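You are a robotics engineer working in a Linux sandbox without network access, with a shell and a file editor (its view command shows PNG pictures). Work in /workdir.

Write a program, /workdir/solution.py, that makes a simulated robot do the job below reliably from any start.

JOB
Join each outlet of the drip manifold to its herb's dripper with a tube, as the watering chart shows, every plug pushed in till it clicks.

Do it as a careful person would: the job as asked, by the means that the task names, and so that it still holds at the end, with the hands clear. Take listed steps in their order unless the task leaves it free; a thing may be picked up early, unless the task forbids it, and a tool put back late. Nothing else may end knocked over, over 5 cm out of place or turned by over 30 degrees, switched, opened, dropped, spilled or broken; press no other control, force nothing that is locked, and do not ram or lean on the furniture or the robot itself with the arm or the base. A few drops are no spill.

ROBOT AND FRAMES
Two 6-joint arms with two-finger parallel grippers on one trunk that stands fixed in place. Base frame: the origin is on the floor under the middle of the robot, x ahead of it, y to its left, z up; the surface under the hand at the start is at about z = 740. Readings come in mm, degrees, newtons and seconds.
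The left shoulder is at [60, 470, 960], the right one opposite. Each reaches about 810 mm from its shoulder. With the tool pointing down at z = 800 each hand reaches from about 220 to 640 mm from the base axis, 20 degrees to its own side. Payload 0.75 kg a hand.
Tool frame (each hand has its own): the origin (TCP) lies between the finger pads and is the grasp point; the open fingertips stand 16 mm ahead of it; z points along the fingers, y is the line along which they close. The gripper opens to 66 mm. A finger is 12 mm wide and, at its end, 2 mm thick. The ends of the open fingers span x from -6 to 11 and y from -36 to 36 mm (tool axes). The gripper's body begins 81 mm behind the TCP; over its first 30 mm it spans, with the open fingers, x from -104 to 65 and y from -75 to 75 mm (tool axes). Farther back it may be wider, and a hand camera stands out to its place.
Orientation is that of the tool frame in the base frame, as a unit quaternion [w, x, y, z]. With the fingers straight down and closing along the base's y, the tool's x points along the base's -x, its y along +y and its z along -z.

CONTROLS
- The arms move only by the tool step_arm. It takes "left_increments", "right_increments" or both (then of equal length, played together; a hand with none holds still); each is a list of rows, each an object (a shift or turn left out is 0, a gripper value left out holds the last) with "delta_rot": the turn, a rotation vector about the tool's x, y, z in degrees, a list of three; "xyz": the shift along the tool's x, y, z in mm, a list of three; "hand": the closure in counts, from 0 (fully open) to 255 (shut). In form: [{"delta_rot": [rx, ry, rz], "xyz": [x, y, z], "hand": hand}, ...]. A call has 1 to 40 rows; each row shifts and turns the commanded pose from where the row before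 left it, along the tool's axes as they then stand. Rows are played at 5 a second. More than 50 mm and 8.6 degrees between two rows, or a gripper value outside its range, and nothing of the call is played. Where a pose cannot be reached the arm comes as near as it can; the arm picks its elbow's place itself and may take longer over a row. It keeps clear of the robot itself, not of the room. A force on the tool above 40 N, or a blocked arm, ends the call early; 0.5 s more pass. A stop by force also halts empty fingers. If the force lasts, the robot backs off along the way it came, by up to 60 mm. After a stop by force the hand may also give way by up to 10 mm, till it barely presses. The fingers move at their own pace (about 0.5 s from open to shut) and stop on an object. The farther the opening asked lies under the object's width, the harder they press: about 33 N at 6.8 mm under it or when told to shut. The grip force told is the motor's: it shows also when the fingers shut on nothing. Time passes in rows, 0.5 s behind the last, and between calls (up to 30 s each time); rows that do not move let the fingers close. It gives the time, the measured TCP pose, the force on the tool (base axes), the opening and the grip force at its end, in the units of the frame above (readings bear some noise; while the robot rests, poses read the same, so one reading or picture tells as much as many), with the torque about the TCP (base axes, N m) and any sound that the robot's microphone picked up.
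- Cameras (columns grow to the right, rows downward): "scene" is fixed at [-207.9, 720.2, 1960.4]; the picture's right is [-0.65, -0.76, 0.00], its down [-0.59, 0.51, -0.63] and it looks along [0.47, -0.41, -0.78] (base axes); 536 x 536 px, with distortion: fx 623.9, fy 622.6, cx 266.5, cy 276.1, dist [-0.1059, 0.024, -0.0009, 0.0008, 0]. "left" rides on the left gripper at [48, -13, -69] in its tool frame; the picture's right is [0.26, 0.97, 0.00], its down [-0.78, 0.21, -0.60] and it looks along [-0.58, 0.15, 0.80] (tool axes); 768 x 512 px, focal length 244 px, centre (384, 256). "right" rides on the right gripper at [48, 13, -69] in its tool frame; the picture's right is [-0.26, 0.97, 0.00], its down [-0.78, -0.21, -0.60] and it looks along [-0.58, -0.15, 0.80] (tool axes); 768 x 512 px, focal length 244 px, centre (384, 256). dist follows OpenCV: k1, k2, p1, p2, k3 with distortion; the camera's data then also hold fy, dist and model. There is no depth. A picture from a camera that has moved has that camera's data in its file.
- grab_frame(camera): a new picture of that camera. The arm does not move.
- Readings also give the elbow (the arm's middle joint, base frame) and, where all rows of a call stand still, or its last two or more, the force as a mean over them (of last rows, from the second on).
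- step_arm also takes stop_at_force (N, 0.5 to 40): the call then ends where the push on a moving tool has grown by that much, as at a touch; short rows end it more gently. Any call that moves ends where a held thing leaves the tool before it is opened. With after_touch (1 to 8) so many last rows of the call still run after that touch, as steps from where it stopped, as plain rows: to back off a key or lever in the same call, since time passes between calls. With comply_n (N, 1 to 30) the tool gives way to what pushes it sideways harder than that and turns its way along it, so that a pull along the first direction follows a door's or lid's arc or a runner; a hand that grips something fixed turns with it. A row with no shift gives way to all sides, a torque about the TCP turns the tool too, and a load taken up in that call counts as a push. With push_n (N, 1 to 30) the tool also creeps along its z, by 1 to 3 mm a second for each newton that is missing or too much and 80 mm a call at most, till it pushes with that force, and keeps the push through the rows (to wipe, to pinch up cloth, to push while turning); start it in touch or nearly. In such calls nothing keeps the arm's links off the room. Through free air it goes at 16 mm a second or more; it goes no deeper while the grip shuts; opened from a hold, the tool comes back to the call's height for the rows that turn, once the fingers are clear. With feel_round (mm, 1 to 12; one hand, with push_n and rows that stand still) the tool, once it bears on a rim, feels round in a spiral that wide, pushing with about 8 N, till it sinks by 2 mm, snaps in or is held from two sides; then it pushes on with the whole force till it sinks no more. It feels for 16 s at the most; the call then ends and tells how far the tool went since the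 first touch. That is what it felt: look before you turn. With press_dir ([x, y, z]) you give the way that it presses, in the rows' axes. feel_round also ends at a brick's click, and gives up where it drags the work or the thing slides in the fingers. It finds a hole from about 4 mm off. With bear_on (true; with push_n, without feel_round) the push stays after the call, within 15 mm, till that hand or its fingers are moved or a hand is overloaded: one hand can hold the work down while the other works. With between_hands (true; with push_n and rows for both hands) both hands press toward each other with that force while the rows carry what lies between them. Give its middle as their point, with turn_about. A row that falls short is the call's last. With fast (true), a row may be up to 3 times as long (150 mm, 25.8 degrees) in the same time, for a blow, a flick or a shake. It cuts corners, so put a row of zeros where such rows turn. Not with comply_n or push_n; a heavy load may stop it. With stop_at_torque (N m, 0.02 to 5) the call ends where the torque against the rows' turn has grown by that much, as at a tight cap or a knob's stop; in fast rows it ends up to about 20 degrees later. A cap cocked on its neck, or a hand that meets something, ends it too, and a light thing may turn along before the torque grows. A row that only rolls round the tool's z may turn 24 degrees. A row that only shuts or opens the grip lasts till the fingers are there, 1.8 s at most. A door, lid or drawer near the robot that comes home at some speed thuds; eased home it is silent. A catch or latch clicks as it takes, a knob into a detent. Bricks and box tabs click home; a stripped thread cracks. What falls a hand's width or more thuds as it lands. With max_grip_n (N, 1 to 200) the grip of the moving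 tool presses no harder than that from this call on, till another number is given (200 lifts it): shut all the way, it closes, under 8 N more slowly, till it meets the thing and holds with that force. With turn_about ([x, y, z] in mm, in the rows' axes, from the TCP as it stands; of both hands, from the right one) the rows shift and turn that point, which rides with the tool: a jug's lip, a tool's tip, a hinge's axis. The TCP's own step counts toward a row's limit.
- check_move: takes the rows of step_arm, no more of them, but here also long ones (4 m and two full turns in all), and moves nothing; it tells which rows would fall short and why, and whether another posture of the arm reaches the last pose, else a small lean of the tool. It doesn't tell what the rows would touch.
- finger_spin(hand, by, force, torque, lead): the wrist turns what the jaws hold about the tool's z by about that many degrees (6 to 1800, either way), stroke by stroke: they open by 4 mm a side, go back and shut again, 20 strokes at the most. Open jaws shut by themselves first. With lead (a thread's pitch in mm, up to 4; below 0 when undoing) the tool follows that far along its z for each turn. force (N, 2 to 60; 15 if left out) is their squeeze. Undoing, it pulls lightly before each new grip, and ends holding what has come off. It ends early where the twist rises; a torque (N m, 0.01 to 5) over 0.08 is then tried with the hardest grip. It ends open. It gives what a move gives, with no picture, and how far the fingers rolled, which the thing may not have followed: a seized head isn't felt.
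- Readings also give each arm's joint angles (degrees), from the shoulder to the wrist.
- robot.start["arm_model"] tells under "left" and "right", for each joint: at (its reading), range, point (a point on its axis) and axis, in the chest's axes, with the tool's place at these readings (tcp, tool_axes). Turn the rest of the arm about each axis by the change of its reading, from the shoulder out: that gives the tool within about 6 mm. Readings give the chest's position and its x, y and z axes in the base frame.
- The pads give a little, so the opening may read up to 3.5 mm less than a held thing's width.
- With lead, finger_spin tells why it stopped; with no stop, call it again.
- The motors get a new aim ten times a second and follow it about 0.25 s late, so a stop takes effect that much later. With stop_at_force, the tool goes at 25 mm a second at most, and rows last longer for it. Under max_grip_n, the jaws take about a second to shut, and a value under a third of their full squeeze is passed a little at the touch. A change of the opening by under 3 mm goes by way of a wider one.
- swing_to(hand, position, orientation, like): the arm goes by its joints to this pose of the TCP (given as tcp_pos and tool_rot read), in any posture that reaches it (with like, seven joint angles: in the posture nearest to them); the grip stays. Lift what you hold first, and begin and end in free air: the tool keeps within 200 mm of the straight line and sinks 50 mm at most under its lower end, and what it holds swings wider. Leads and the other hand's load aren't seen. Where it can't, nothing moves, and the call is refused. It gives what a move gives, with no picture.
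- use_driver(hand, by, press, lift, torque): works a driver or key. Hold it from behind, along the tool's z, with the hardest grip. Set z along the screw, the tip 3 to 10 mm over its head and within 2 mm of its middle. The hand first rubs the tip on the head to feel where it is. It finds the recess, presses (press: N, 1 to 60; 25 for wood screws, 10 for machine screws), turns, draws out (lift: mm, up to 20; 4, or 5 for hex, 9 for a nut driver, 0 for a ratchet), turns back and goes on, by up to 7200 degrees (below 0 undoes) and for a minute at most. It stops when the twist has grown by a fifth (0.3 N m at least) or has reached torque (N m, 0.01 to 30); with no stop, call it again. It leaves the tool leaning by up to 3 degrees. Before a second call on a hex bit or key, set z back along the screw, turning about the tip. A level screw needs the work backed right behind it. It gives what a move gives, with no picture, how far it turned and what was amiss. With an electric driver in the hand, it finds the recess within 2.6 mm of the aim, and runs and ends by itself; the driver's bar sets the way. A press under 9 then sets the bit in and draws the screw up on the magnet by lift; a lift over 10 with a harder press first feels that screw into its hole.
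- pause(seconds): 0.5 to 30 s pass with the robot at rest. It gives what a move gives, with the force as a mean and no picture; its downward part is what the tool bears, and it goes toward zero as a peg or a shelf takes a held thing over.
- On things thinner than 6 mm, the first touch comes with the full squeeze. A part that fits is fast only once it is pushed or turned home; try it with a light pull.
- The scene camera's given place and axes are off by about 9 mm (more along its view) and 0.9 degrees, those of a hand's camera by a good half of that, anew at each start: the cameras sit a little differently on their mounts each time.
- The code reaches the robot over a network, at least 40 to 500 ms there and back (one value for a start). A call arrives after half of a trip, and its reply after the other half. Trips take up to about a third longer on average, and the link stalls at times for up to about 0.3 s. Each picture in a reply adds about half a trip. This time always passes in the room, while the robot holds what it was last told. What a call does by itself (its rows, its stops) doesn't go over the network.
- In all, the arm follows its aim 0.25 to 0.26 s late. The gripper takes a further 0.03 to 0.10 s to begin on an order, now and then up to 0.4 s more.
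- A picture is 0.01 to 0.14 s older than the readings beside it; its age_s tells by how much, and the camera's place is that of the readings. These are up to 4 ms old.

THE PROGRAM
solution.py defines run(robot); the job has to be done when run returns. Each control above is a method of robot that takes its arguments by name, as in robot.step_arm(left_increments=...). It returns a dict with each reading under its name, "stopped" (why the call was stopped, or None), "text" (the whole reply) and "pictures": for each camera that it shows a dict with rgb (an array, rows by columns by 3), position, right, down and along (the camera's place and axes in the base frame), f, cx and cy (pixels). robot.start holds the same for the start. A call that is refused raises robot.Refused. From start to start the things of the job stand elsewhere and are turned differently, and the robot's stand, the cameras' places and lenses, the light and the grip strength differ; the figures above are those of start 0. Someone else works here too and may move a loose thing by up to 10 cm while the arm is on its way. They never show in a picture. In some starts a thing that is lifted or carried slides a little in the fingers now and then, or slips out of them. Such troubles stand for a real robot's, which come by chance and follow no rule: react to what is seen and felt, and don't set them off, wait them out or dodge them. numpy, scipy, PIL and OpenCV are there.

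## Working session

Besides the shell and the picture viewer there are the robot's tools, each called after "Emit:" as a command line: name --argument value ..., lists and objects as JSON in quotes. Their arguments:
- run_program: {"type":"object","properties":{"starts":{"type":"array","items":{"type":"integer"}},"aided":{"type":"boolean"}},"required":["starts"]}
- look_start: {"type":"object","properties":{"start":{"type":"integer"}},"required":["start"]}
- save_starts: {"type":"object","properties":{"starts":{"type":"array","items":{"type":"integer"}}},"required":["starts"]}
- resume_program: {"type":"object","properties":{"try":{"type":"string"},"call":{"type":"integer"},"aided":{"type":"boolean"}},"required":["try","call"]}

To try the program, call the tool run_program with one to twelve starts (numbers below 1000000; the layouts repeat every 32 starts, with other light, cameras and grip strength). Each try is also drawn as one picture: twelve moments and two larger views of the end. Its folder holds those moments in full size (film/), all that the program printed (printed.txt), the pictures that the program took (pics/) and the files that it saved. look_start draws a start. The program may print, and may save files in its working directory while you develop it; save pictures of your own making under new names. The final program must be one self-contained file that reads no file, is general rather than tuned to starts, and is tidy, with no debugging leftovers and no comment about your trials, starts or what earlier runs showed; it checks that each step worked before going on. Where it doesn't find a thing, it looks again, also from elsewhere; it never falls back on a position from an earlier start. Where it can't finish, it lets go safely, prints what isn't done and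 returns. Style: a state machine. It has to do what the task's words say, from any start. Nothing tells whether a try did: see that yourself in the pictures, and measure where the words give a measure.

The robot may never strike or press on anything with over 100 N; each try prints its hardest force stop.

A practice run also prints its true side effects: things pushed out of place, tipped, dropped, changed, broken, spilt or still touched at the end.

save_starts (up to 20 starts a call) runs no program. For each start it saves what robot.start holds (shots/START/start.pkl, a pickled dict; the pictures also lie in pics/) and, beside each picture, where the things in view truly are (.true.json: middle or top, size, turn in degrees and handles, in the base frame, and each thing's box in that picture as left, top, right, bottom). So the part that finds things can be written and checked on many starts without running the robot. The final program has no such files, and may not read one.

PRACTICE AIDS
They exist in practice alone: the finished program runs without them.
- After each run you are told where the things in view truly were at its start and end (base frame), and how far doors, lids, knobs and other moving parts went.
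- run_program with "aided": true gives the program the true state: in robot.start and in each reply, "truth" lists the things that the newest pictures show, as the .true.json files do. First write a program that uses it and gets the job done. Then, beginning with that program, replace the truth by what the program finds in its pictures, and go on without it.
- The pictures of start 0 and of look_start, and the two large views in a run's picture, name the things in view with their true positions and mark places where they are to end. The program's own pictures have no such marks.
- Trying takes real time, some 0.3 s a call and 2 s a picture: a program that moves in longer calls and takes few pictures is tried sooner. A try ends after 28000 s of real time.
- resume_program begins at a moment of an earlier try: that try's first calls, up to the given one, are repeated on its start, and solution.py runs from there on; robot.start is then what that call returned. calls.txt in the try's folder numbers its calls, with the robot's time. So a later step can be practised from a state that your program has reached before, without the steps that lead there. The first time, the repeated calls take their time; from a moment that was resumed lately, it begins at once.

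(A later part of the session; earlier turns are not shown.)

```bash
cd /workdir/dev/src; cat e_plugs.py f_chart.py g_tubes.py h_rows.py
```

```text
# ------------------------------------------------------------------------------------- plugs

PLUG_RADIUS, PLUG_LENGTH = 7.0, 24.0
STEM_LENGTH, BOOT_LENGTH, TUBE_RADIUS = 10.0, 8.0, 3.0
GRIP_POINT = np.array([PAD_MIDDLE, 0, 4.0])


@dataclass
class Plug:
    """The middle of a plug's orange body, and the direction from its tube to its stem."""
    middle: np.ndarray
    axis: np.ndarray
    quality: float = 1.0

    def along(self, distance):
        return self.middle + distance * self.axis

    @property
    def pitch(self):
        """Of a plug in the tool frame: the pitch of the fingers at which it stands upright."""
        return float(np.degrees(np.arctan2(self.axis[0], self.axis[2])))

    def seen_from(self, position, axes):
        return Plug(axes.T @ (self.middle - position), axes.T @ self.axis, self.quality)

    def carried_by(self, position, axes):
        return Plug(position + axes @ self.middle, axes @ self.axis, self.quality)


def vividness(rgb):
    """How pure an orange this is. Glare makes the plugs paler, and overexposure a pale yellow."""
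    level = rgb[..., 0]
    chroma, clipped = level - rgb[..., 2], ramp(level, 238, 252)
    hue = (rgb[..., 1] - rgb[..., 2]) / np.maximum(chroma, 1)
    purity = (chroma - 18 * clipped) / (np.minimum(level, 180) + 12 - 125 * clipped)
    return (np.clip(purity, 0, 0.8) * ramp(level, 18, 34)
            * ramp(hue, 0.26, 0.36) * ramp(hue - 0.8 * clipped, 0.72, 0.62))


def orange(rgb):
    return ramp(vividness(rgb), 0.3, 0.48)


def darkness(image):
    """How much darker than their surroundings the narrow things in a flattened picture are."""
    grey = cv2.GaussianBlur(image.mean(2), (0, 0), 1)
    return 1 - grey / (cv2.morphologyEx(grey, cv2.MORPH_CLOSE, np.ones((21, 21))) + 1)


def orange_spots(picture, least, floors=(0.39,)):
    """The pixels of each patch that is more vivid than one of the floors."""
    image, spots = vividness(cv2.GaussianBlur(picture.rgb, (0, 0), 0.8)), []
    for floor in floors:
        mask = (image > floor).astype(np.uint8)
        for operation in (cv2.MORPH_CLOSE, cv2.MORPH_OPEN):
            mask = cv2.morphologyEx(mask, operation, np.ones((3, 3), np.uint8))
        _, labels, stats, _ = cv2.connectedComponentsWithStats(mask, connectivity=4)
        spots += [np.argwhere(labels[y:y + h, x:x + w] == i)[:, ::-1] + [x, y]
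                  for i, (x, y, w, h, area) in enumerate(stats) if i and area >= least]
    return spots


def body_outline(plug, picture):
    """Pixels along the outline of the plug's orange: side, stem end, side, tube end.

    An end face that does not face down shines grey when seen at a low angle, and is then left out.
    """
    sight = picture.position - plug.middle
    height = sight @ plug.axis
    toward = sight - height * plug.axis
    grazing = np.arccos(min(PLUG_RADIUS / norm(toward), 0.9))
    toward = unit(toward)
    aside = np.cross(plug.axis, toward)
    half, line, arc = PLUG_LENGTH / 2, np.linspace(-0.85, 0.85, 9), np.linspace(-0.8, 0.8, 9)

    def rim(end):
        faces_camera = height * end > half + 0.3 * norm(sight) * (end * plug.axis[2] > -0.4)
        return np.pi - arc * (np.pi - grazing) if faces_camera else arc * grazing

    angles = np.r_[np.full(9, -grazing), rim(1), np.full(9, grazing), rim(-1)[::-1]]
    heights = half * np.r_[line, np.ones(9), -line, -np.ones(9)]
    return picture.project(plug.middle + heights[:, None] * plug.axis + PLUG_RADIUS
                           * (np.cos(angles)[:, None] * toward + np.sin(angles)[:, None] * aside))


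def body_edges(plug, picture, window, blocked):
    """Where the orange ends, across each pixel of the outline: edges, normals and weights.

    Where it fades out slowly, that is glare on the plug and counts for little.
    """
    outline = body_outline(plug, picture)
    normals = unit(np.gradient(outline.reshape(4, 9, 2), axis=1).reshape(-1, 2)[:, ::-1] * [1, -1])
    normals *= np.sign(((outline - outline.mean(0)) * normals).sum(1))[:, None]
    steps = np.arange(-window - 3, window + 3.01, 0.5)
    colours = sample(picture.rgb, outline[:, None] + steps[:, None] * normals[:, None])
    likeness = ramp(vividness(colours), 0.15, 0.65)
    places = np.arange(6, len(steps) - 6)
    drop = sum(likeness[:, places - k] - likeness[:, places + k] for k in (1, 2, 4, 6)) / 4
    change = np.linalg.norm(colours[:, places + 1] - colours[:, places - 1], axis=2)
    best = (drop * (change + 10) * (1 - 0.2 * np.abs(steps[places]) / window)).argmax(1)
    each = np.arange(len(outline))
    near = colours[each[:, None], places[best][:, None] + np.arange(-5, 6)]
    contrast = near[:, 0] - near[:, -1]
    inside = ((near - near[:, -1:]) * contrast[:, None]).sum(2) / ((contrast ** 2).sum(1) + 1)[:, None]
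    offset = steps[places[best]] + 0.5 * (np.clip(inside, 0, 1).sum(1) - 5.5)
    edges = outline + offset[:, None] * normals
    across = sample(picture.rgb, edges[:, None] + np.array([-3, -1, 1, 3])[:, None] * normals[:, None])
    sharpness = (np.linalg.norm(across[:, 2] - across[:, 1], axis=1)
                 / (np.linalg.norm(across[:, 3] - across[:, 0], axis=1) + 1))
    paler = across[:, 3].min(1) > across[:, 0].min(1) + 40
    glare = paler * ramp(sharpness, 0.62, 0.45)
    return edges, normals, (ramp(drop[each, best], 0.15, 0.4) * (1 - 0.9 * glare)
                            * picture.shows(edges, blocked, 1))


def fit_plug(guess, pictures, stiffness, windows=(6, 3, 2), blocked=(1, -1)):
    """The pose of the plug that best explains its outline in the pictures.

    stiffness(plug) gives further residuals for what is known beforehand; blocked names the
    fingers that can hide the plug. The quality is the share of the outline that was found.
    """
    first = unit(np.cross(guess.axis, np.eye(3)[np.abs(guess.axis).argmin()]))
    leans = np.radians([first, np.cross(guess.axis, first)])

    def posed(values):
        return Plug(guess.middle + values[:3], unit(guess.axis + values[3:] @ leans))

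    values = np.zeros(5)
    for window in windows:
        found = [body_edges(posed(values), picture, window, blocked) for picture in pictures]

        def residuals(trial):
            plug = posed(trial)
            return np.concatenate([2 * weights * ((body_outline(plug, picture) - edges) * normals).sum(1)
                                   for picture, (edges, normals, weights) in zip(pictures, found)]
                                  + [stiffness(plug)])

        fit = least_squares(residuals, values, loss="soft_l1", max_nfev=15, xtol=1e-3, ftol=1e-3)
        values = fit.x
    weights = np.concatenate([weights for _, _, weights in found])
    plug = posed(values)
    slack = max(2.5, 1.4 * pictures[0].focal / norm(plug.middle - pictures[0].position))
    plug.quality = float(((weights > 0.5) & (np.abs(fit.fun[:len(weights)]) < slack)).mean())
    return plug


def lying_plugs(picture, around, reach):
    """Rough poses of the level plug bodies near a place; each may point either way."""
    half = int(reach) + 22
    origin = around - [half, half, 0]
    image, shown = picture.flatten(origin, [1, 0, 0], [0, 1, 0], 2 * half + 1, 2 * half + 1)
    colour = cv2.morphologyEx(orange(image) * shown.astype(np.float32), cv2.MORPH_CLOSE, np.ones((3, 3)))
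    y, x = np.mgrid[-22:23, -22:23]
    azimuths, scores = np.arange(0, 180, 10), []
    for cos, sin, _ in map(heading, azimuths):
        along, aside = np.abs(x * cos + y * sin), np.abs(y * cos - x * sin)
        body, ends, sides = (part / part.sum() for part in ((along < 12) & (aside < 6.5),
                                                            (np.abs(along - 18) < 3) & (aside < 6),
                                                            (along < 12) & (np.abs(aside - 9.5) < 1.5)))
        scores.append(cv2.filter2D(colour, -1, body - 0.6 * ends - 0.5 * sides))
    score, best = np.max(scores, 0), np.argmax(scores, 0)
    peaks = np.argwhere((score > 0.45) & (score == cv2.dilate(score, np.ones((13, 13)))))
    return [Plug(origin + [x, y, 0], heading(azimuths[best[y, x]]), score[y, x]) for y, x in peaks]


def tube_likeness(picture, plug):
    """How unbroken a dark line leaves the plug at its tube end."""
    aside = unit(np.cross(plug.middle - picture.position, plug.axis))
    image, _ = picture.flatten(plug.middle - 25 * aside, -plug.axis, aside, 60, 51)
    along = np.arange(16.0, 44.0)
    lines = [np.c_[along, 25 + shift + slope * (along - 12) + bend * (along - 12) ** 2]
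             for shift in (-1, 0, 1) for slope in (-0.15, 0, 0.15) for bend in np.linspace(-0.008, 0.008, 7)]
    dark = sample(darkness(image), np.array(lines))
    return (dark.mean(1) + dark[:, :7].mean(1) + np.percentile(dark, 10, axis=1)).max() / 3


def plugs_on_table(picture, around=None, reach=np.inf):
    """The plugs that lie on the table; if a place is given, those within reach of it."""
    height = TABLE_Z + PLUG_RADIUS
    guesses, plugs = [], []
    for pixels in orange_spots(picture, 15):
        points = picture.at_height(pixels, height)
        middle, size = points.mean(0), np.ptp(points, axis=0).max()
        if (size < 80 and norm(middle - picture.position) < 480
                and (around is None or norm(middle - around) < reach + size / 2)):
            guesses += lying_plugs(picture, middle, size / 2)
    for guess in sorted(guesses, key=lambda guess: -guess.quality):
        if all(norm(guess.middle - plug.middle) > 12 for plug in plugs):
            body = fit_plug(guess, [picture], lambda plug: [2 * (plug.middle[2] - height),
                                                            80 * plug.axis[2]], (4, 3, 2))
            behind, ahead = (tube_likeness(picture, Plug(body.middle, way * body.axis)) for way in (1, -1))
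            if body.quality > 0.45 and max(behind, ahead) > 0.25:
                sureness = ramp(abs(behind - ahead), -0.05, 0.15)
                plugs.append(Plug(body.middle, body.axis * (1 if behind > ahead else -1),
                                  body.quality * sureness))
    return plugs


def plugs_in_air(picture, expected, reach):
    """The plugs within reach of the expected one that point about as it does, the likeliest first."""
    plugs = []
    for pixels in orange_spots(picture, 60, (0.39, 0.6)):
        rays = picture.ray(pixels)
        sight = unit(rays.mean(0))
        endwise = sight @ expected.axis
        sidewise = (1 - endwise ** 2) ** 0.5
        longest = np.linalg.eigh(np.cov(rays.T))[1][:, -1]
        distance = (PLUG_LENGTH * sidewise + 1.2 * PLUG_RADIUS * abs(endwise)) / np.ptp(rays @ longest)
        axis = endwise * sight + sidewise * longest * np.sign(longest @ expected.axis)
        guess = Plug(picture.position + distance * sight,
                     axis if angle_between(axis, expected.axis) < 70 else expected.axis)
        if norm(guess.middle - expected.middle) < reach + 0.25 * distance:
            plug = fit_plug(guess, [picture], lambda plug: 6 * (plug.axis - expected.axis))
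            if plug.quality > 0.42 and norm(plug.middle - expected.middle) < reach:
                plugs.append(plug)
    return sorted(plugs, key=lambda plug: norm(plug.middle - expected.middle) / reach - 3 * plug.quality)


def sight_plug(arm, expected, reach):
    """A view of the hanging plug: the place of the camera, and the plug as seen from there."""
    for _ in range(2):
        picture = arm.look()
        found = plugs_in_air(picture, expected, reach)
        if found:
            return picture.position, found[0]
        arm.rest(1)
    raise Setback("the hanging plug is not seen")


def sight_still_plug(arm, expected, reach):
    """A view of the hanging plug once it has stopped swinging."""
    camera, plug = sight_plug(arm, expected, reach)
    for _ in range(8):
        arm.rest(0.5)
        before, (camera, plug) = plug, sight_plug(arm, expected, reach)
        if angle_between(plug.middle - camera, before.middle - camera) < 0.5:
            return camera, plug
    raise Setback("the hanging plug does not come to rest")


def merged(views):
    """One plug from several views; each tells far more across its line of sight than along it."""
    def blend(vectors, trust):
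        sights = [unit(plug.middle - camera) for camera, plug in views]
        weights = [np.eye(3) - (1 - trust) * np.outer(sight, sight) for sight in sights]
        weights[-1] = 4 * weights[-1] - 3 * trust * np.outer(sights[-1], sights[-1])
        return np.linalg.solve(sum(weights), sum(map(np.matmul, weights, vectors)))

    return Plug(blend([plug.middle for _, plug in views], 0.02),
                unit(blend([plug.axis for _, plug in views], 0.15)))


def plug_in_hand(picture, expected):
    """The pose in the tool frame of the plug between the shut fingers; it may have slid or turned."""
    pose = picture.tool_position, picture.tool_axes
    near_finger = (1 if picture.arm.mount[0][1] > 0 else -1,)

    def fitted(guess, windows, trust):
        def flat_between_pads(plug):
            own = plug.seen_from(*pose)
            return np.r_[5 * own.middle[1], 150 * own.axis[1], 60 * trust * (own.axis - guess.axis),
                         trust * (own.middle - guess.middle)]

        return fit_plug(guess.carried_by(*pose), [picture], flat_between_pads, windows,
                        near_finger).seen_from(*pose)

    plug = fitted(expected, (5, 3, 2), 0.25)
    if min(plug.quality, expected.quality) < 0.45:
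        moved = max((fitted(Plug(GRIP_POINT + about_y(pivot) @ (expected.along(slide) - GRIP_POINT),
                                 about_y(pivot) @ expected.axis), (10, 5, 3, 2), 0.1)
                     for pivot in (0, 22, -22, 44, -44) for slide in (0, -7, 7)), key=lambda plug: plug.quality)
        plug = moved if moved.quality > plug.quality + 0.05 else plug
    if plug.quality < 0.35:
        raise Setback("the plug is not clearly seen between the fingers")
    if norm(plug.middle - expected.middle) < 2.5 and angle_between(plug.axis, expected.axis) < 6:
        return Plug((plug.middle + expected.middle) / 2, unit(plug.axis + expected.axis), plug.quality)
    return plug


# ------------------------------------------------------------------------------------- chart

CHART_LEAN, CHART_COLUMN, CHART_LINE, CHART_TOP = 30.0, 205.0, 56.5, 250.0
TILE_WIDTH, TILE_HEIGHT, WORD_WIDTH = 42.0, 48.0, 141.0
LABEL_AHEAD, LABEL_TOP, LABEL_HEIGHT = 23.0, 800.0, 34.0


def chart_patch(picture, stand, left, top, width, height, step):
    """Grey picture of a part of the chart, measured from the top left corner of the first tile.

    stand is the x, y and azimuth of the chart's foot below that corner, and a rise of the print.
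    """
    across = heading(stand[2] - 90)
    down = -about_z(stand[2]) @ about_y(CHART_LEAN) @ UP
    origin = np.r_[stand[:2], TABLE_Z] + left * across + (top - CHART_TOP - stand[3]) * down
    image, shown = picture.flatten(origin, step * across, step * down,
                                   int(width / step), int(height / step))
    return image.mean(2), shown


def chart_entries():
    """Top left corners of the numbered tiles, which run down the first column, then the second."""
    return [(column * CHART_COLUMN, line * CHART_LINE) for column in range(2) for line in range(3)]


def find_chart(picture):
    """The stand at which the picture best shows the pattern of the six tiles."""
    step, margin = 2.0, 12.0
    width, height = CHART_COLUMN + TILE_WIDTH + 2 * margin, 3 * CHART_LINE + margin
    y, x = np.mgrid[:int(height / step), :int(width / step)] * step - margin
    pattern = np.ones(x.shape, np.float32)
    for left, top in chart_entries():
        across, down = np.abs(x - left - TILE_WIDTH / 2), np.abs(y - top - TILE_HEIGHT / 2)
        pattern[(x > left + 50) & (x < left + 160) & (down < 10)] = 0.6
        pattern[(across < TILE_WIDTH / 2) & (down < TILE_HEIGHT / 2)] = 0
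        pattern[(across < 11) & (down < 21)] = 0.6
    pattern = cv2.GaussianBlur(pattern, (0, 0), 1)

    def likeness(stand, aside, above):
        grey, _ = chart_patch(picture, stand, -margin - aside, -margin - above,
                              width + 2 * aside, height + 2 * above, step)
        return cv2.matchTemplate(np.log(grey + 20), pattern, cv2.TM_CCOEFF_NORMED)

    best, aside, above = (0, None), 320, 12
    for depth in range(590, 800, 12):
        for azimuth in range(-18, 19, 6):
            _, score, _, (column, line) = cv2.minMaxLoc(likeness([depth, 240, azimuth, 0], aside, above))
            foot = [depth, 240] + (column * step - aside) * heading(azimuth - 90)[:2]
            if score > best[0]:
                best = (score, np.r_[foot, azimuth, above - line * step])
    if best[0] < 0.5:
        raise Setback("the chart is not in sight")
    simplex = best[1] + np.vstack([np.zeros(4), 3 * np.eye(4)])
    return minimize(lambda stand: -likeness(stand, 0, 0)[0, 0], best[1], method="Nelder-Mead",
                    options={"initial_simplex": simplex, "xatol": 0.2, "fatol": 1e-3}).x


def chart_words(picture, stand):
    """The word beside each number, cut out with a small border."""
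    words = []
    for left, top in chart_entries():
        grey, shown = chart_patch(picture, stand, left + TILE_WIDTH + 3, top + 4,
                                  WORD_WIDTH, TILE_HEIGHT - 8, 0.5)
        paper = np.percentile(grey, 80)
        ink = grey < (paper + np.percentile(grey, 3)) / 2
        lines = np.flatnonzero(ink.mean(1) > 0.35 * ink.mean(1).max())
        if not shown.all() or len(lines) < 15:
            raise Setback("a word of the chart is hidden")
        columns = np.flatnonzero(ink[lines[0]:lines[-1]].mean(0) > 0.1)
        word = grey[lines[0]:lines[-1] + 1, columns[0]:columns[-1] + 1]
        words.append(np.pad(word, len(word) // 5, constant_values=paper))
    return words


def label_scores(words, picture, drippers):
    """How well each word of the chart matches the label under each dripper."""
    across, step = heading(drippers.azimuth), 0.5
    width = drippers.spacing + 12
    scores = np.zeros((len(words), 6))
    for number, top in enumerate(drippers.sockets()):
        origin = np.r_[top[:2], LABEL_TOP] + LABEL_AHEAD * np.cross(across, UP) - width / 2 * across
        label = picture.flatten(origin, step * across, -step * UP, int(width / step),
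                                int(LABEL_HEIGHT / step))[0].mean(2)
        for index, word in enumerate(words):
            for columns in np.geomspace(0.6, 1.05, 22) * drippers.spacing / step:
                for squash in (0.85, 1.0):
                    size = int(columns), int(columns * squash * word.shape[0] / word.shape[1])
                    if size[1] < len(label):
                        scaled = cv2.GaussianBlur(cv2.resize(word, size, interpolation=cv2.INTER_AREA),
                                                  (0, 0), 1.0)
                        match = cv2.matchTemplate(label, scaled, cv2.TM_CCOEFF_NORMED).max()
                        scores[index, number] = max(scores[index, number], match)
    return scores


def match_labels(words, label_pictures, drippers):
    """For each outlet, the number of the dripper whose label has its word."""
    scores = np.max([label_scores(words, picture, drippers) for picture in label_pictures], 0)
    outlets, partners = linear_sum_assignment(scores, maximize=True)
    paired = scores[:, partners]
    lead = np.add.outer(paired.diagonal(), paired.diagonal()) - paired - paired.T + np.eye(6)
    if lead.min() < 0.12 or np.median(paired.diagonal()) < 0.7:
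        raise Setback("the words of the chart do not clearly match the labels")
    return dict(zip(outlets.tolist(), partners.tolist()))


# ---------------------------------------------------------------------------- picking up tubes

TRACE_STEP, TRACE_START, TRACE_END = 4.0, 20.0, 124.0


@dataclass
class Pick:
    """A way to grip a tube: tail is the length of tube left between the fingers and the plug."""
    plug: Plug
    point: np.ndarray
    axes: np.ndarray
    opening: float
    tail: float
    cost: float

    def pose(self, gap):
        """The tool pose at which the fingertips are this far short of the tube's middle."""
        return self.point - self.axes @ [PAD_MIDDLE, 0, FINGER_TIP + gap], self.axes


class Obstacles:
    """The boxes that a hand has to keep clear of."""

    def __init__(self, rows, chart_stand):
        self.boxes = []
        for row in rows:
            axes = about_z(row.azimuth + 90)
            for ahead, behind, half_length, top in row.bulk:
                self.boxes.append((np.r_[row.middle, 0], axes, [-ahead, -half_length, TABLE_Z],
                                   [behind, half_length, top]))
        self.boxes.append((np.r_[chart_stand[:2], TABLE_Z], about_z(chart_stand[2]) @ about_y(CHART_LEAN),
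                           [0, -405, 0], [120, 20, 310]))

    def clearance(self, points):
        gaps = []
        for origin, axes, low, high in self.boxes:
            own = (points - origin) @ axes
            gaps.append(np.linalg.norm(own - np.clip(own, low, high), axis=1).min())
        return min(gaps)


def hand_points(opening):
    """Tool-frame points on the outside of the fingers, the gripper's body and the camera."""
    fingers = [[PAD_MIDDLE + edge * (5 + 0.25 * (FINGER_TIP - z)), side * (opening / 2 + thickness), z]
               for z, thickness in ((16, 2), (0, 7), (-20, 20), (-30, 30), (-40, 38), (-60, 45), (-81, 45))
               for edge in (-1, 0, 1) for side in (-1, 1)]
    body = [[x, y, z] for x in (-111, -55, 0, 65) for y in (-55, 0, 55) for z in (-90, -135)]
    camera = [[x, y, z] for x, z in ((35, -55), (68, -52), (78, -85)) for y in (-37, 0, 37)]
    return np.array(fingers + body + camera, float)


def trace_tube(picture, plug, normal):
    """Follows the tube from the plug, in the plane through it that has this normal.

    Gives points on the tube at even steps, its direction there, and the free room beside it.
    """
    frame = np.array([-plug.axis, unit(np.cross(normal, -plug.axis))])
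    centre = np.array([20, 120])
    origin = plug.middle - (PLUG_RADIUS - TUBE_RADIUS) * normal - centre @ frame
    image, shown = picture.flatten(origin, *frame, int(TRACE_END) + 45, 2 * centre[1])
    dark = darkness(image)
    ridge = np.where(shown, cv2.GaussianBlur(ramp(dark, 0.15, 0.75), (0, 0), 1.3), 0.2).astype(np.float32)
    stuff = np.maximum(ramp(dark, 0.35, 0.55), orange(image)) * shown.astype(np.float32)

    paths = (centre + np.c_[np.full(7, TRACE_START), np.arange(-3, 4)])[:, None]
    courses, scores = np.zeros(7), -0.02 * np.arange(-3, 4) ** 2
    bends = np.radians(np.arange(-12, 13, 3))
    for _ in range(int((TRACE_END - TRACE_START) / TRACE_STEP)):
        courses = (courses[:, None] + bends).ravel()
        paths = np.repeat(paths, len(bends), 0)
        ends = paths[:, -1] + TRACE_STEP * np.c_[np.cos(courses), np.sin(courses)]
        scores = (scores[:, None] - 5 * bends ** 2).ravel() + sample(ridge, ends)
        order = np.argsort(-scores)
        cells = np.round(np.c_[ends, 15 * courses])[order]
        kept = order[np.sort(np.unique(cells, axis=0, return_index=True)[1])[:120]]
        paths, courses, scores = np.concatenate([paths, ends[:, None]], 1)[kept], courses[kept], scores[kept]
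    path = paths[0]
    tangents = unit(np.gradient(cv2.blur(path, (1, 5), borderType=cv2.BORDER_REPLICATE), axis=0))
    offsets = np.arange(6.0, 24.0)
    beside = path[:, None, None] + (np.array([offsets, -offsets])[..., None]
                                    * (tangents[:, ::-1] * [1, -1])[:, None, None])
    crowded = (sample(stuff, beside) > 0.5).any(1)
    room = np.where(crowded.any(1), offsets[crowded.argmax(1)], offsets[-1])
    room[sample(ridge, path) < 0.4] = 0
    room = cv2.erode(room[:, None], np.ones((5, 1)))[:, 0]
    return origin + path @ frame, tangents @ frame, room


def plan_pick(arm, picture, plug, obstacles):
    """The best way for this arm to grip the tube a little behind the plug, or None."""
    points, tangents, room = trace_tube(picture, plug, UP)
    tails = TRACE_START + TRACE_STEP * np.arange(len(points))
    options = [(abs(tails[i] - 56) / 25 + abs(pitch) / 25 + abs(roll) / 8 + max(17 - room[i], 0) / 3,
                i, pitch, roll)
               for i in np.flatnonzero((tails >= 44) & (tails <= TRACE_END - 10) & (room >= 8))
               for pitch in (0, 12, 24, 36, -15) for roll in (0, -10, 10, -20, 20)]
    for cost, i, pitch, roll in sorted(options):
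        opening = np.clip(room[i] + 4, 13, 24 - 0.45 * abs(roll))
        axes = about_z(azimuth_of(tangents[i])) @ turn([roll, 0, 0]) @ pointing(0, pitch)
        pick = Pick(plug, points[i], axes, opening, tails[i], cost + 4 * (1 - plug.quality))
        position = pick.pose(-TUBE_RADIUS)[0]
        if (arm.reaches(position, axes) and arm.reaches(*pick.pose(90))
                and obstacles.clearance(position + hand_points(opening) @ axes.T) > 6):
            return pick
    return None


# --------------------------------------------------------------------- keeping track of a row

SEAT_HEIGHT = PLUG_LENGTH / 2
BLOCK_HALF_LENGTH, BLOCK_TOP = 107.0, 775.0


def green(rgb):
    return ramp((rgb[..., 1] - rgb[..., 0]) / (rgb[..., 1] + 12), 0.08, 0.2)


def follow_manifold(picture, row):
    """Moves the outlets to where the picture shows them, free or plugged, and their green block."""
    free = np.array([top[:2] for score, top in find_sockets(picture, row, row.middle, (150, 215))
                     if score > 0.35]).reshape(-1, 2)
    plugged = np.array([picture.at_height(pixels.mean(0), row.height + SEAT_HEIGHT)[:2]
                        for pixels in orange_spots(picture, 60)]).reshape(-1, 2)
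    marks = [plugged if number in row.taken else free for number in range(6)]
    slack = np.array([10.0 if number in row.taken else 5.0 for number in range(6)])
    steps = (np.arange(6) - 2.5) * row.spacing
    greenness = (2 * green(cv2.GaussianBlur(picture.rgb, (0, 0), 1)) - 1) * (1 - picture.finger_mask())
    block_ends = np.array([[end * (BLOCK_HALF_LENGTH + beyond), -ahead, BLOCK_TOP] for end in (-1, 1)
                           for beyond in (-28, -21, -14, -7, 7, 14, 21, 28) for ahead in (0, 12, 22, 32)])
    on_block = np.sign(BLOCK_HALF_LENGTH - np.abs(block_ends[:, 0]))

    def agreement(middle, azimuth):
        tops = middle + steps[:, None] * heading(azimuth)[:2]
        gaps = np.array([np.linalg.norm(own - top, axis=1).min(initial=99) for own, top in zip(marks, tops)])
        pixels = picture.project(np.r_[middle, 0] + block_ends @ about_z(azimuth).T)
        inside = ((pixels > 0) & (pixels < picture.size - 1)).all(1)
        return (ramp(gaps / slack, 2, 0.6).sum() + 5 * (sample(greenness, pixels) * on_block * inside).mean()
                - 0.6 * ramp(norm(middle - row.middle), 8, 24) - abs(azimuth - row.azimuth) / 60)

    poses = [(row.middle, row.azimuth)]
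    for first, second in combinations(range(6), 2):
        for a, b in product(marks[first], marks[second]):
            azimuth = azimuth_of(b - a)
            if abs(norm(b - a) - (steps[second] - steps[first])) < 8 and abs(azimuth + 90) < 50:
                middle = (a + b - (steps[first] + steps[second]) * heading(azimuth)[:2]) / 2
                poses.append((middle, azimuth))
    scores = np.array([agreement(*pose) for pose in poses])
    best = 0 if scores[0] > scores.max() - 0.4 else scores.argmax()
    rival = max((score for score, (middle, _) in zip(scores, poses) if norm(middle - poses[best][0]) > 20),
                default=0)
    if scores[best] < max(3.5, rival + 1):
        raise Setback("the outlets are not clearly in sight")
    row.middle, row.azimuth = poses[best]
    return scores[best], rival


def socket_top(pictures, row, expected, tolerance):
    """The top of the free socket near the expected place, from the pictures that show it."""
    seen = []
    for picture in pictures:
        hits = find_sockets(picture, row, expected, (tolerance, tolerance), 0.5)
        if hits and hits[0][0] > 0.32:
            seen.append((picture, picture.project(hits[0][1])))
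    if not seen or seen[-1][0] is not pictures[-1]:
        raise Setback(f"the {row.name} is not where it was")
    return least_squares(lambda top: np.r_[np.concatenate([picture.project(top) - pixel
                                                           for picture, pixel in seen]),
                                           1.2 * (top[2] - row.height)], expected, loss="soft_l1").x


def sits_in(picture, top):
    """Whether the picture shows a plug pushed fully into the socket that has this top."""
    seated = Plug(top + SEAT_HEIGHT * UP, -UP)
    plug = fit_plug(seated, [picture], lambda plug: np.r_[0.4 * (plug.middle - seated.middle)[:2],
                                                          60 * plug.axis[:2]], (5, 3, 2))
    return plug.quality > 0.5 and norm(plug.middle - seated.middle) < 5
```

```bash
cd /workdir/dev/src; sed -n 1,290p m_job.py
```

```text
# ------------------------------------------------------------------------------------- poses

GRIP_ABOVE_MIDDLE, GRIP_PITCHES = 4.5, (50, 55, 60)
EASY_SLANT, MOST_LEAN = 25, 50
STEM_TIP = PLUG_LENGTH / 2 + STEM_LENGTH

# A view is the place of the hand, and the azimuth and pitch of its fingers.
TABLE_VIEWS = {"left": [((380, 420, 1000), -15, 2), ((490, 420, 1000), -15, 10)],
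               "right": [((380, -250, 1000), 15, 2), ((490, -250, 1000), 15, 10)]}
MIDDLE_VIEWS = {"left": [((335, 130, 1020), -20, -2), ((430, 190, 1030), -35, 10)],
                "right": [((335, -20, 1020), 20, -2), ((430, -50, 1030), 35, 10)]}
ROW_VIEWS = {"left": [((470, 250, 930), -65, 35), ((410, 120, 980), -15, 16), ((440, 110, 960), -15, 40)],
             "right": [((470, -120, 930), 65, 35), ((390, 20, 950), 35, 28), ((430, 50, 960), 25, 50)]}
LABEL_VIEWS = {"left": ((370, 130, 890), -15, 55), "right": ((370, 10, 890), 15, 55)}
CHART_VIEW = ((380, 0, 960), 8, 72)
VIEW_SHIFTS = ((0, 0, 0), (-30, 35, 20), (25, -35, 25), (-45, -20, 45))


def view_pose(view, shift=(0, 0, 0)):
    place, azimuth, pitch = view
    return np.add(place, shift, dtype=float), pointing(azimuth, pitch)


def shifted(pose, shift):
    return pose[0] + shift, pose[1]


def first_reachable(arm, poses, least_bend=LEAST_WRIST_BEND):
    for pose in poses:
        if arm.reaches(*pose, least_bend):
            return pose
    raise Setback(f"the {arm.side} arm has no pose for the next step")


def ideal_grips():
    """Plugs in the tool frame, as the hand would like to hold them."""
    axes = [about_y(pitch) @ UP for pitch in GRIP_PITCHES]
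    return [Plug(GRIP_POINT + GRIP_ABOVE_MIDDLE * axis, axis) for axis in axes]


def upright(grip, middle, azimuth, pitch=None):
    """The tool pose that has the held plug at this place: upright, unless a pitch is given."""
    axes = pointing(azimuth, grip.pitch if pitch is None else pitch)
    return middle - axes @ grip.middle, axes


def approaches(arm, grips, row, number, most_slant=90):
    """Those grips and azimuths with which the arm gets a plug into the socket, the best first."""
    seat = row.sockets()[number] + SEAT_HEIGHT * UP
    options = sorted((rank + 2 * index, index, slant) for index in range(len(grips))
                     for rank, slant in enumerate(row.slants) if slant <= most_slant)
    for _, index, slant in options:
        grip, azimuth = grips[index], row.azimuth + 90 - arm.sign * slant
        if row.pitches[0] < grip.pitch < row.pitches[1] and all(
                arm.reaches(*upright(grip, seat + shift, azimuth), bend)
                for shift, bend in ((0, LEAST_WRIST_BEND), (12 * heading(azimuth), 0),
                                    (70 * UP - 40 * heading(azimuth), 0))):
            yield grip, azimuth


def take_pose(arm, grip, plug, azimuth, gap):
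    """The pose for gripping a hanging plug as it leans, or this far short of that."""
    lean = turn_of(aligning(-UP, plug.axis))
    lean *= min(1, MOST_LEAN / max(norm(lean), 1))

    def pose(tilt, side, short):
        axes = tilt @ pointing(side, grip.pitch)
        return plug.middle - short * tilt @ heading(side) - axes @ grip.middle, axes

    for share, side in product((1, 0.75, 0.5, 0), azimuth + arm.sign * np.array([0, 15, -15, 30])):
        if all(arm.reaches(*pose(turn(share * lean), side, short), 0) for short in (0, 25, gap)):
            return pose(turn(share * lean), side, gap)
    raise Setback(f"the {arm.side} arm does not reach the hanging plug")


def high_pose(arm):
    """A pose from which the far plug of the held tube hangs free, in reach of the other hand."""
    height, pitch = (1170, 15) if arm.by_plug else (1195, 45)
    return first_reachable(arm, ((np.array([305.0, arm.sign * aside, height]), pointing(-35 * arm.sign, pitch))
                                 for aside in range(0, 200, 15)))


def escort_pose(arm, middle):
    """A pose that keeps the held end high, and the tube slack, while its other plug is here."""
    azimuth = azimuth_of(middle - arm.shoulder)
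    spans = (((120, 170), (160, 150), (200, 120), (240, 100)) if arm.by_plug else
             ((80, 240), (120, 230), (160, 215), (195, 195), (230, 170), (260, 130)))
    return first_reachable(arm, ((middle + rise * UP - back * heading(azimuth), pointing(azimuth, pitch))
                                 for back, rise in spans
                                 for pitch in ((25, 35, 45, 55) if arm.by_plug else (45, 55, 65, 75))))


def park(arm):
    """Takes the empty hand back, up and out to its own side."""
    home = np.array([340.0, 50 + 300 * arm.sign, 1030]), pointing(-15 * arm.sign, 15)
    if norm(arm.position - home[0]) > 30:
        back = shifted(arm.pose, -70 * arm.axes[:, 2])
        raised = shifted(back, max(950 - back[0][2], 0) * UP)
        arm.move(*(pose for pose in (back, raised) if pose[0][2] < 1100 and arm.reaches(*pose, 0)), home)


# --------------------------------------------------------------------------------------- job

MOST_SETBACKS, MOST_REPEATS, MOST_CHECKS = 14, 3, 4


class State(Enum):
    SURVEY = auto()
    CHOOSE = auto()
    FETCH = auto()
    PRESENT = auto()
    SWAP = auto()
    TAKE = auto()
    CARRY = auto()
    INSERT = auto()
    RECOVER = auto()
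    REGRIP = auto()
    LET_GO = auto()
    CHECK = auto()
    DONE = auto()


class Job:
    """The state machine. Each state's method does its step, checks it and gives the next state."""

    def __init__(self, robot):
        self.robot = robot
        self.left, self.right = Arm(robot, "left"), Arm(robot, "right")
        self.left.partner, self.right.partner = self.right, self.left
        self.outlets, self.drippers = outlet_row(), dripper_row()
        self.links, self.chart_stand = {}, None
        self.outlet, self.holder, self.inserter = None, self.left, self.right
        self.hanging = None
        self.setbacks = self.repeats = self.checks = 0
        self.abandoned = set()
        self.steps = {state: getattr(self, state.name.lower()) for state in State if state is not State.DONE}

    def run(self, state=State.SURVEY):
        while state is not State.DONE:
            state = self.advance(state)
        self.report()

    def advance(self, state):
        try:
            return self.steps[state]()
        except (Setback, self.robot.Refused) as setback:
            print(f"{state.name}: {setback}")
            self.setbacks += 1
            self.repeats += 1
            if self.setbacks > MOST_SETBACKS + 3:
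                return State.DONE
            stuck = self.setbacks >= MOST_SETBACKS or self.repeats > MOST_REPEATS
            return State.LET_GO if stuck else State.RECOVER

    def report(self):
        if not self.links:
            print("Not done: the chart and the sockets were not made out, so no tube is plugged in.")
        for outlet, dripper in sorted(self.links.items()):
            if outlet not in self.outlets.taken or dripper not in self.drippers.taken:
                print(f"Not done: outlet {outlet + 1} is not joined to its dripper.")

    # ---- where the work on the present tube stands

    @property
    def ends(self):
        """The row and number of the tube's two sockets, in the order in which they are plugged."""
        return (self.drippers, self.links[self.outlet]), (self.outlets, self.outlet)

    @property
    def plugged(self):
        return [(row, number) for row, number in self.ends if number in row.taken]

    @property
    def loaded(self):
        return [arm for arm in (self.inserter, self.holder) if arm.holds]

    def socket_for(self, arm):
        return self.ends[1 if self.plugged or arm is self.holder else 0]

    def grips_well(self, arm):
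        """Whether the plug sits so in the hand that it can be pushed all the way into its socket."""
        above_middle = (arm.load.middle - GRIP_POINT) @ arm.load.axis
        return above_middle > -2 and any(approaches(arm, [arm.load], *self.socket_for(arm)))

    def azimuth_for(self, arm):
        if not self.grips_well(arm):
            raise Setback(f"the plug does not get to its socket as it sits in the {arm.side} hand")
        return next(approaches(arm, [arm.load], *self.socket_for(arm)))[1]

    def next_step(self):
        """The step that follows from what is plugged in and what the hands hold."""
        if not self.links:
            return State.SURVEY
        if self.outlet is None or len(self.plugged) == 2:
            return State.CHOOSE
        if not self.loaded:
            return State.FETCH
        if len(self.loaded) == 1:
            return State.CARRY if self.plugged and self.loaded[0].by_plug else State.PRESENT
        does_both = any(approaches(self.inserter, ideal_grips(), self.outlets, self.outlet, EASY_SLANT))
        return State.CARRY if self.inserter.by_plug and (self.holder.by_plug or does_both) else State.SWAP

    def require_hold(self, *arms):
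        for arm in arms:
            if not arm.holds:
                raise Setback(f"the {'plug' if arm.by_plug else 'tube'} has slipped from the {arm.side} hand")

    # ---- the states

    def survey(self):
        """Calibrates the hands on the sockets, and reads the chart and the labels."""
        shift = VIEW_SHIFTS[self.setbacks % len(VIEW_SHIFTS)]
        arms = self.right, self.left
        pictures = {arm: [] for arm in arms}
        for arm in arms:
            arm.offsets, arm.tool_shift = np.zeros(6), np.zeros(3)
        play({arm: [{"hand": 0}] for arm in arms})
        for index in range(2):
            travel({arm: view_pose(TABLE_VIEWS[arm.side][index], shift) for arm in arms})
            for arm in arms:
                pictures[arm].append(arm.look())
        for arm in arms:
            calibrate_colours(arm, pictures[arm])
            calibrate_mount(arm, pictures[arm] + [Picture(arm, self.robot.start["pictures"][arm.side])])
        labels = []
        for arm in arms:
            for view in ROW_VIEWS[arm.side] + [LABEL_VIEWS[arm.side]]:
                arm.move(view_pose(view, shift))
                pictures[arm].append(arm.look())
            labels.append(pictures[arm].pop())
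            if arm is self.right:
                arm.move(view_pose(CHART_VIEW, shift))
                chart = arm.look()
            park(arm)
        calibrate_joints(arms, [self.outlets, self.drippers], sum(pictures.values(), []))
        for picture in labels + [chart]:
            picture.place()
        self.chart_stand = find_chart(chart)
        self.links = match_labels(chart_words(chart, self.chart_stand), labels, self.drippers)
        return State.CHOOSE

    def choose(self):
        """Picks the next link. Each hand works outward from the middle, so no tube is in its way."""
        outlet_of = {dripper: outlet for outlet, dripper in self.links.items()}
        for dripper in (3, 4, 5, 2, 1, 0):
            self.outlet = outlet_of[dripper]
            if len(self.plugged) < 2 and self.outlet not in self.abandoned:
                self.inserter = self.right if dripper >= 3 else self.left
                self.holder = self.inserter.partner
                self.setbacks = self.repeats = 0
                return self.next_step()
        self.outlet = None
        return State.CHECK

    def picks_in(self, picture, around=None, reach=np.inf):
        """A way to grip the tube of each loose plug in the picture."""
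        rows = self.outlets, self.drippers
        obstacles = Obstacles(rows, self.chart_stand)
        seated = [picture.project(row.sockets()[n] + SEAT_HEIGHT * UP) for row in rows for n in row.taken]
        picks = [plan_pick(picture.arm, picture, plug, obstacles)
                 for plug in plugs_on_table(picture, around, reach)
                 if obstacles.clearance(plug.middle[None]) > 3
                 and all(norm(picture.project(plug.middle) - pixel) > 12 for pixel in seated)]
        return [pick for pick in picks if pick]

    def search(self):
        """The hand that has found a loose tube, and its way to grip it."""
        places = [(self.holder, TABLE_VIEWS), (self.holder, MIDDLE_VIEWS),
                  (self.inserter, MIDDLE_VIEWS), (self.inserter, TABLE_VIEWS)]
        if self.plugged:
            places = [(self.right, MIDDLE_VIEWS), (self.left, MIDDLE_VIEWS)]
        elif self.setbacks:
            places.insert(0, places.pop(1))
        for arm, views in places:
            park(arm.partner)
            arm.open_to(FULL_OPENING)
            picks = []
            for view in views[arm.side]:
                arm.move(view_pose(view, VIEW_SHIFTS[self.repeats % len(VIEW_SHIFTS)]))
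                picks += self.picks_in(arm.look())
                if any(pick.cost < 0.8 for pick in picks):
                    break
            if picks:
                picks.sort(key=lambda pick: pick.cost + pick.point[0] / 400)
                return arm, picks[self.repeats // 2 % len(picks)]
        raise Setback("no tube is found that can be gripped")

    def fetch(self):
        """A hand grips a tube a little behind one of its plugs and lifts it."""
        arm, pick = self.search()
```

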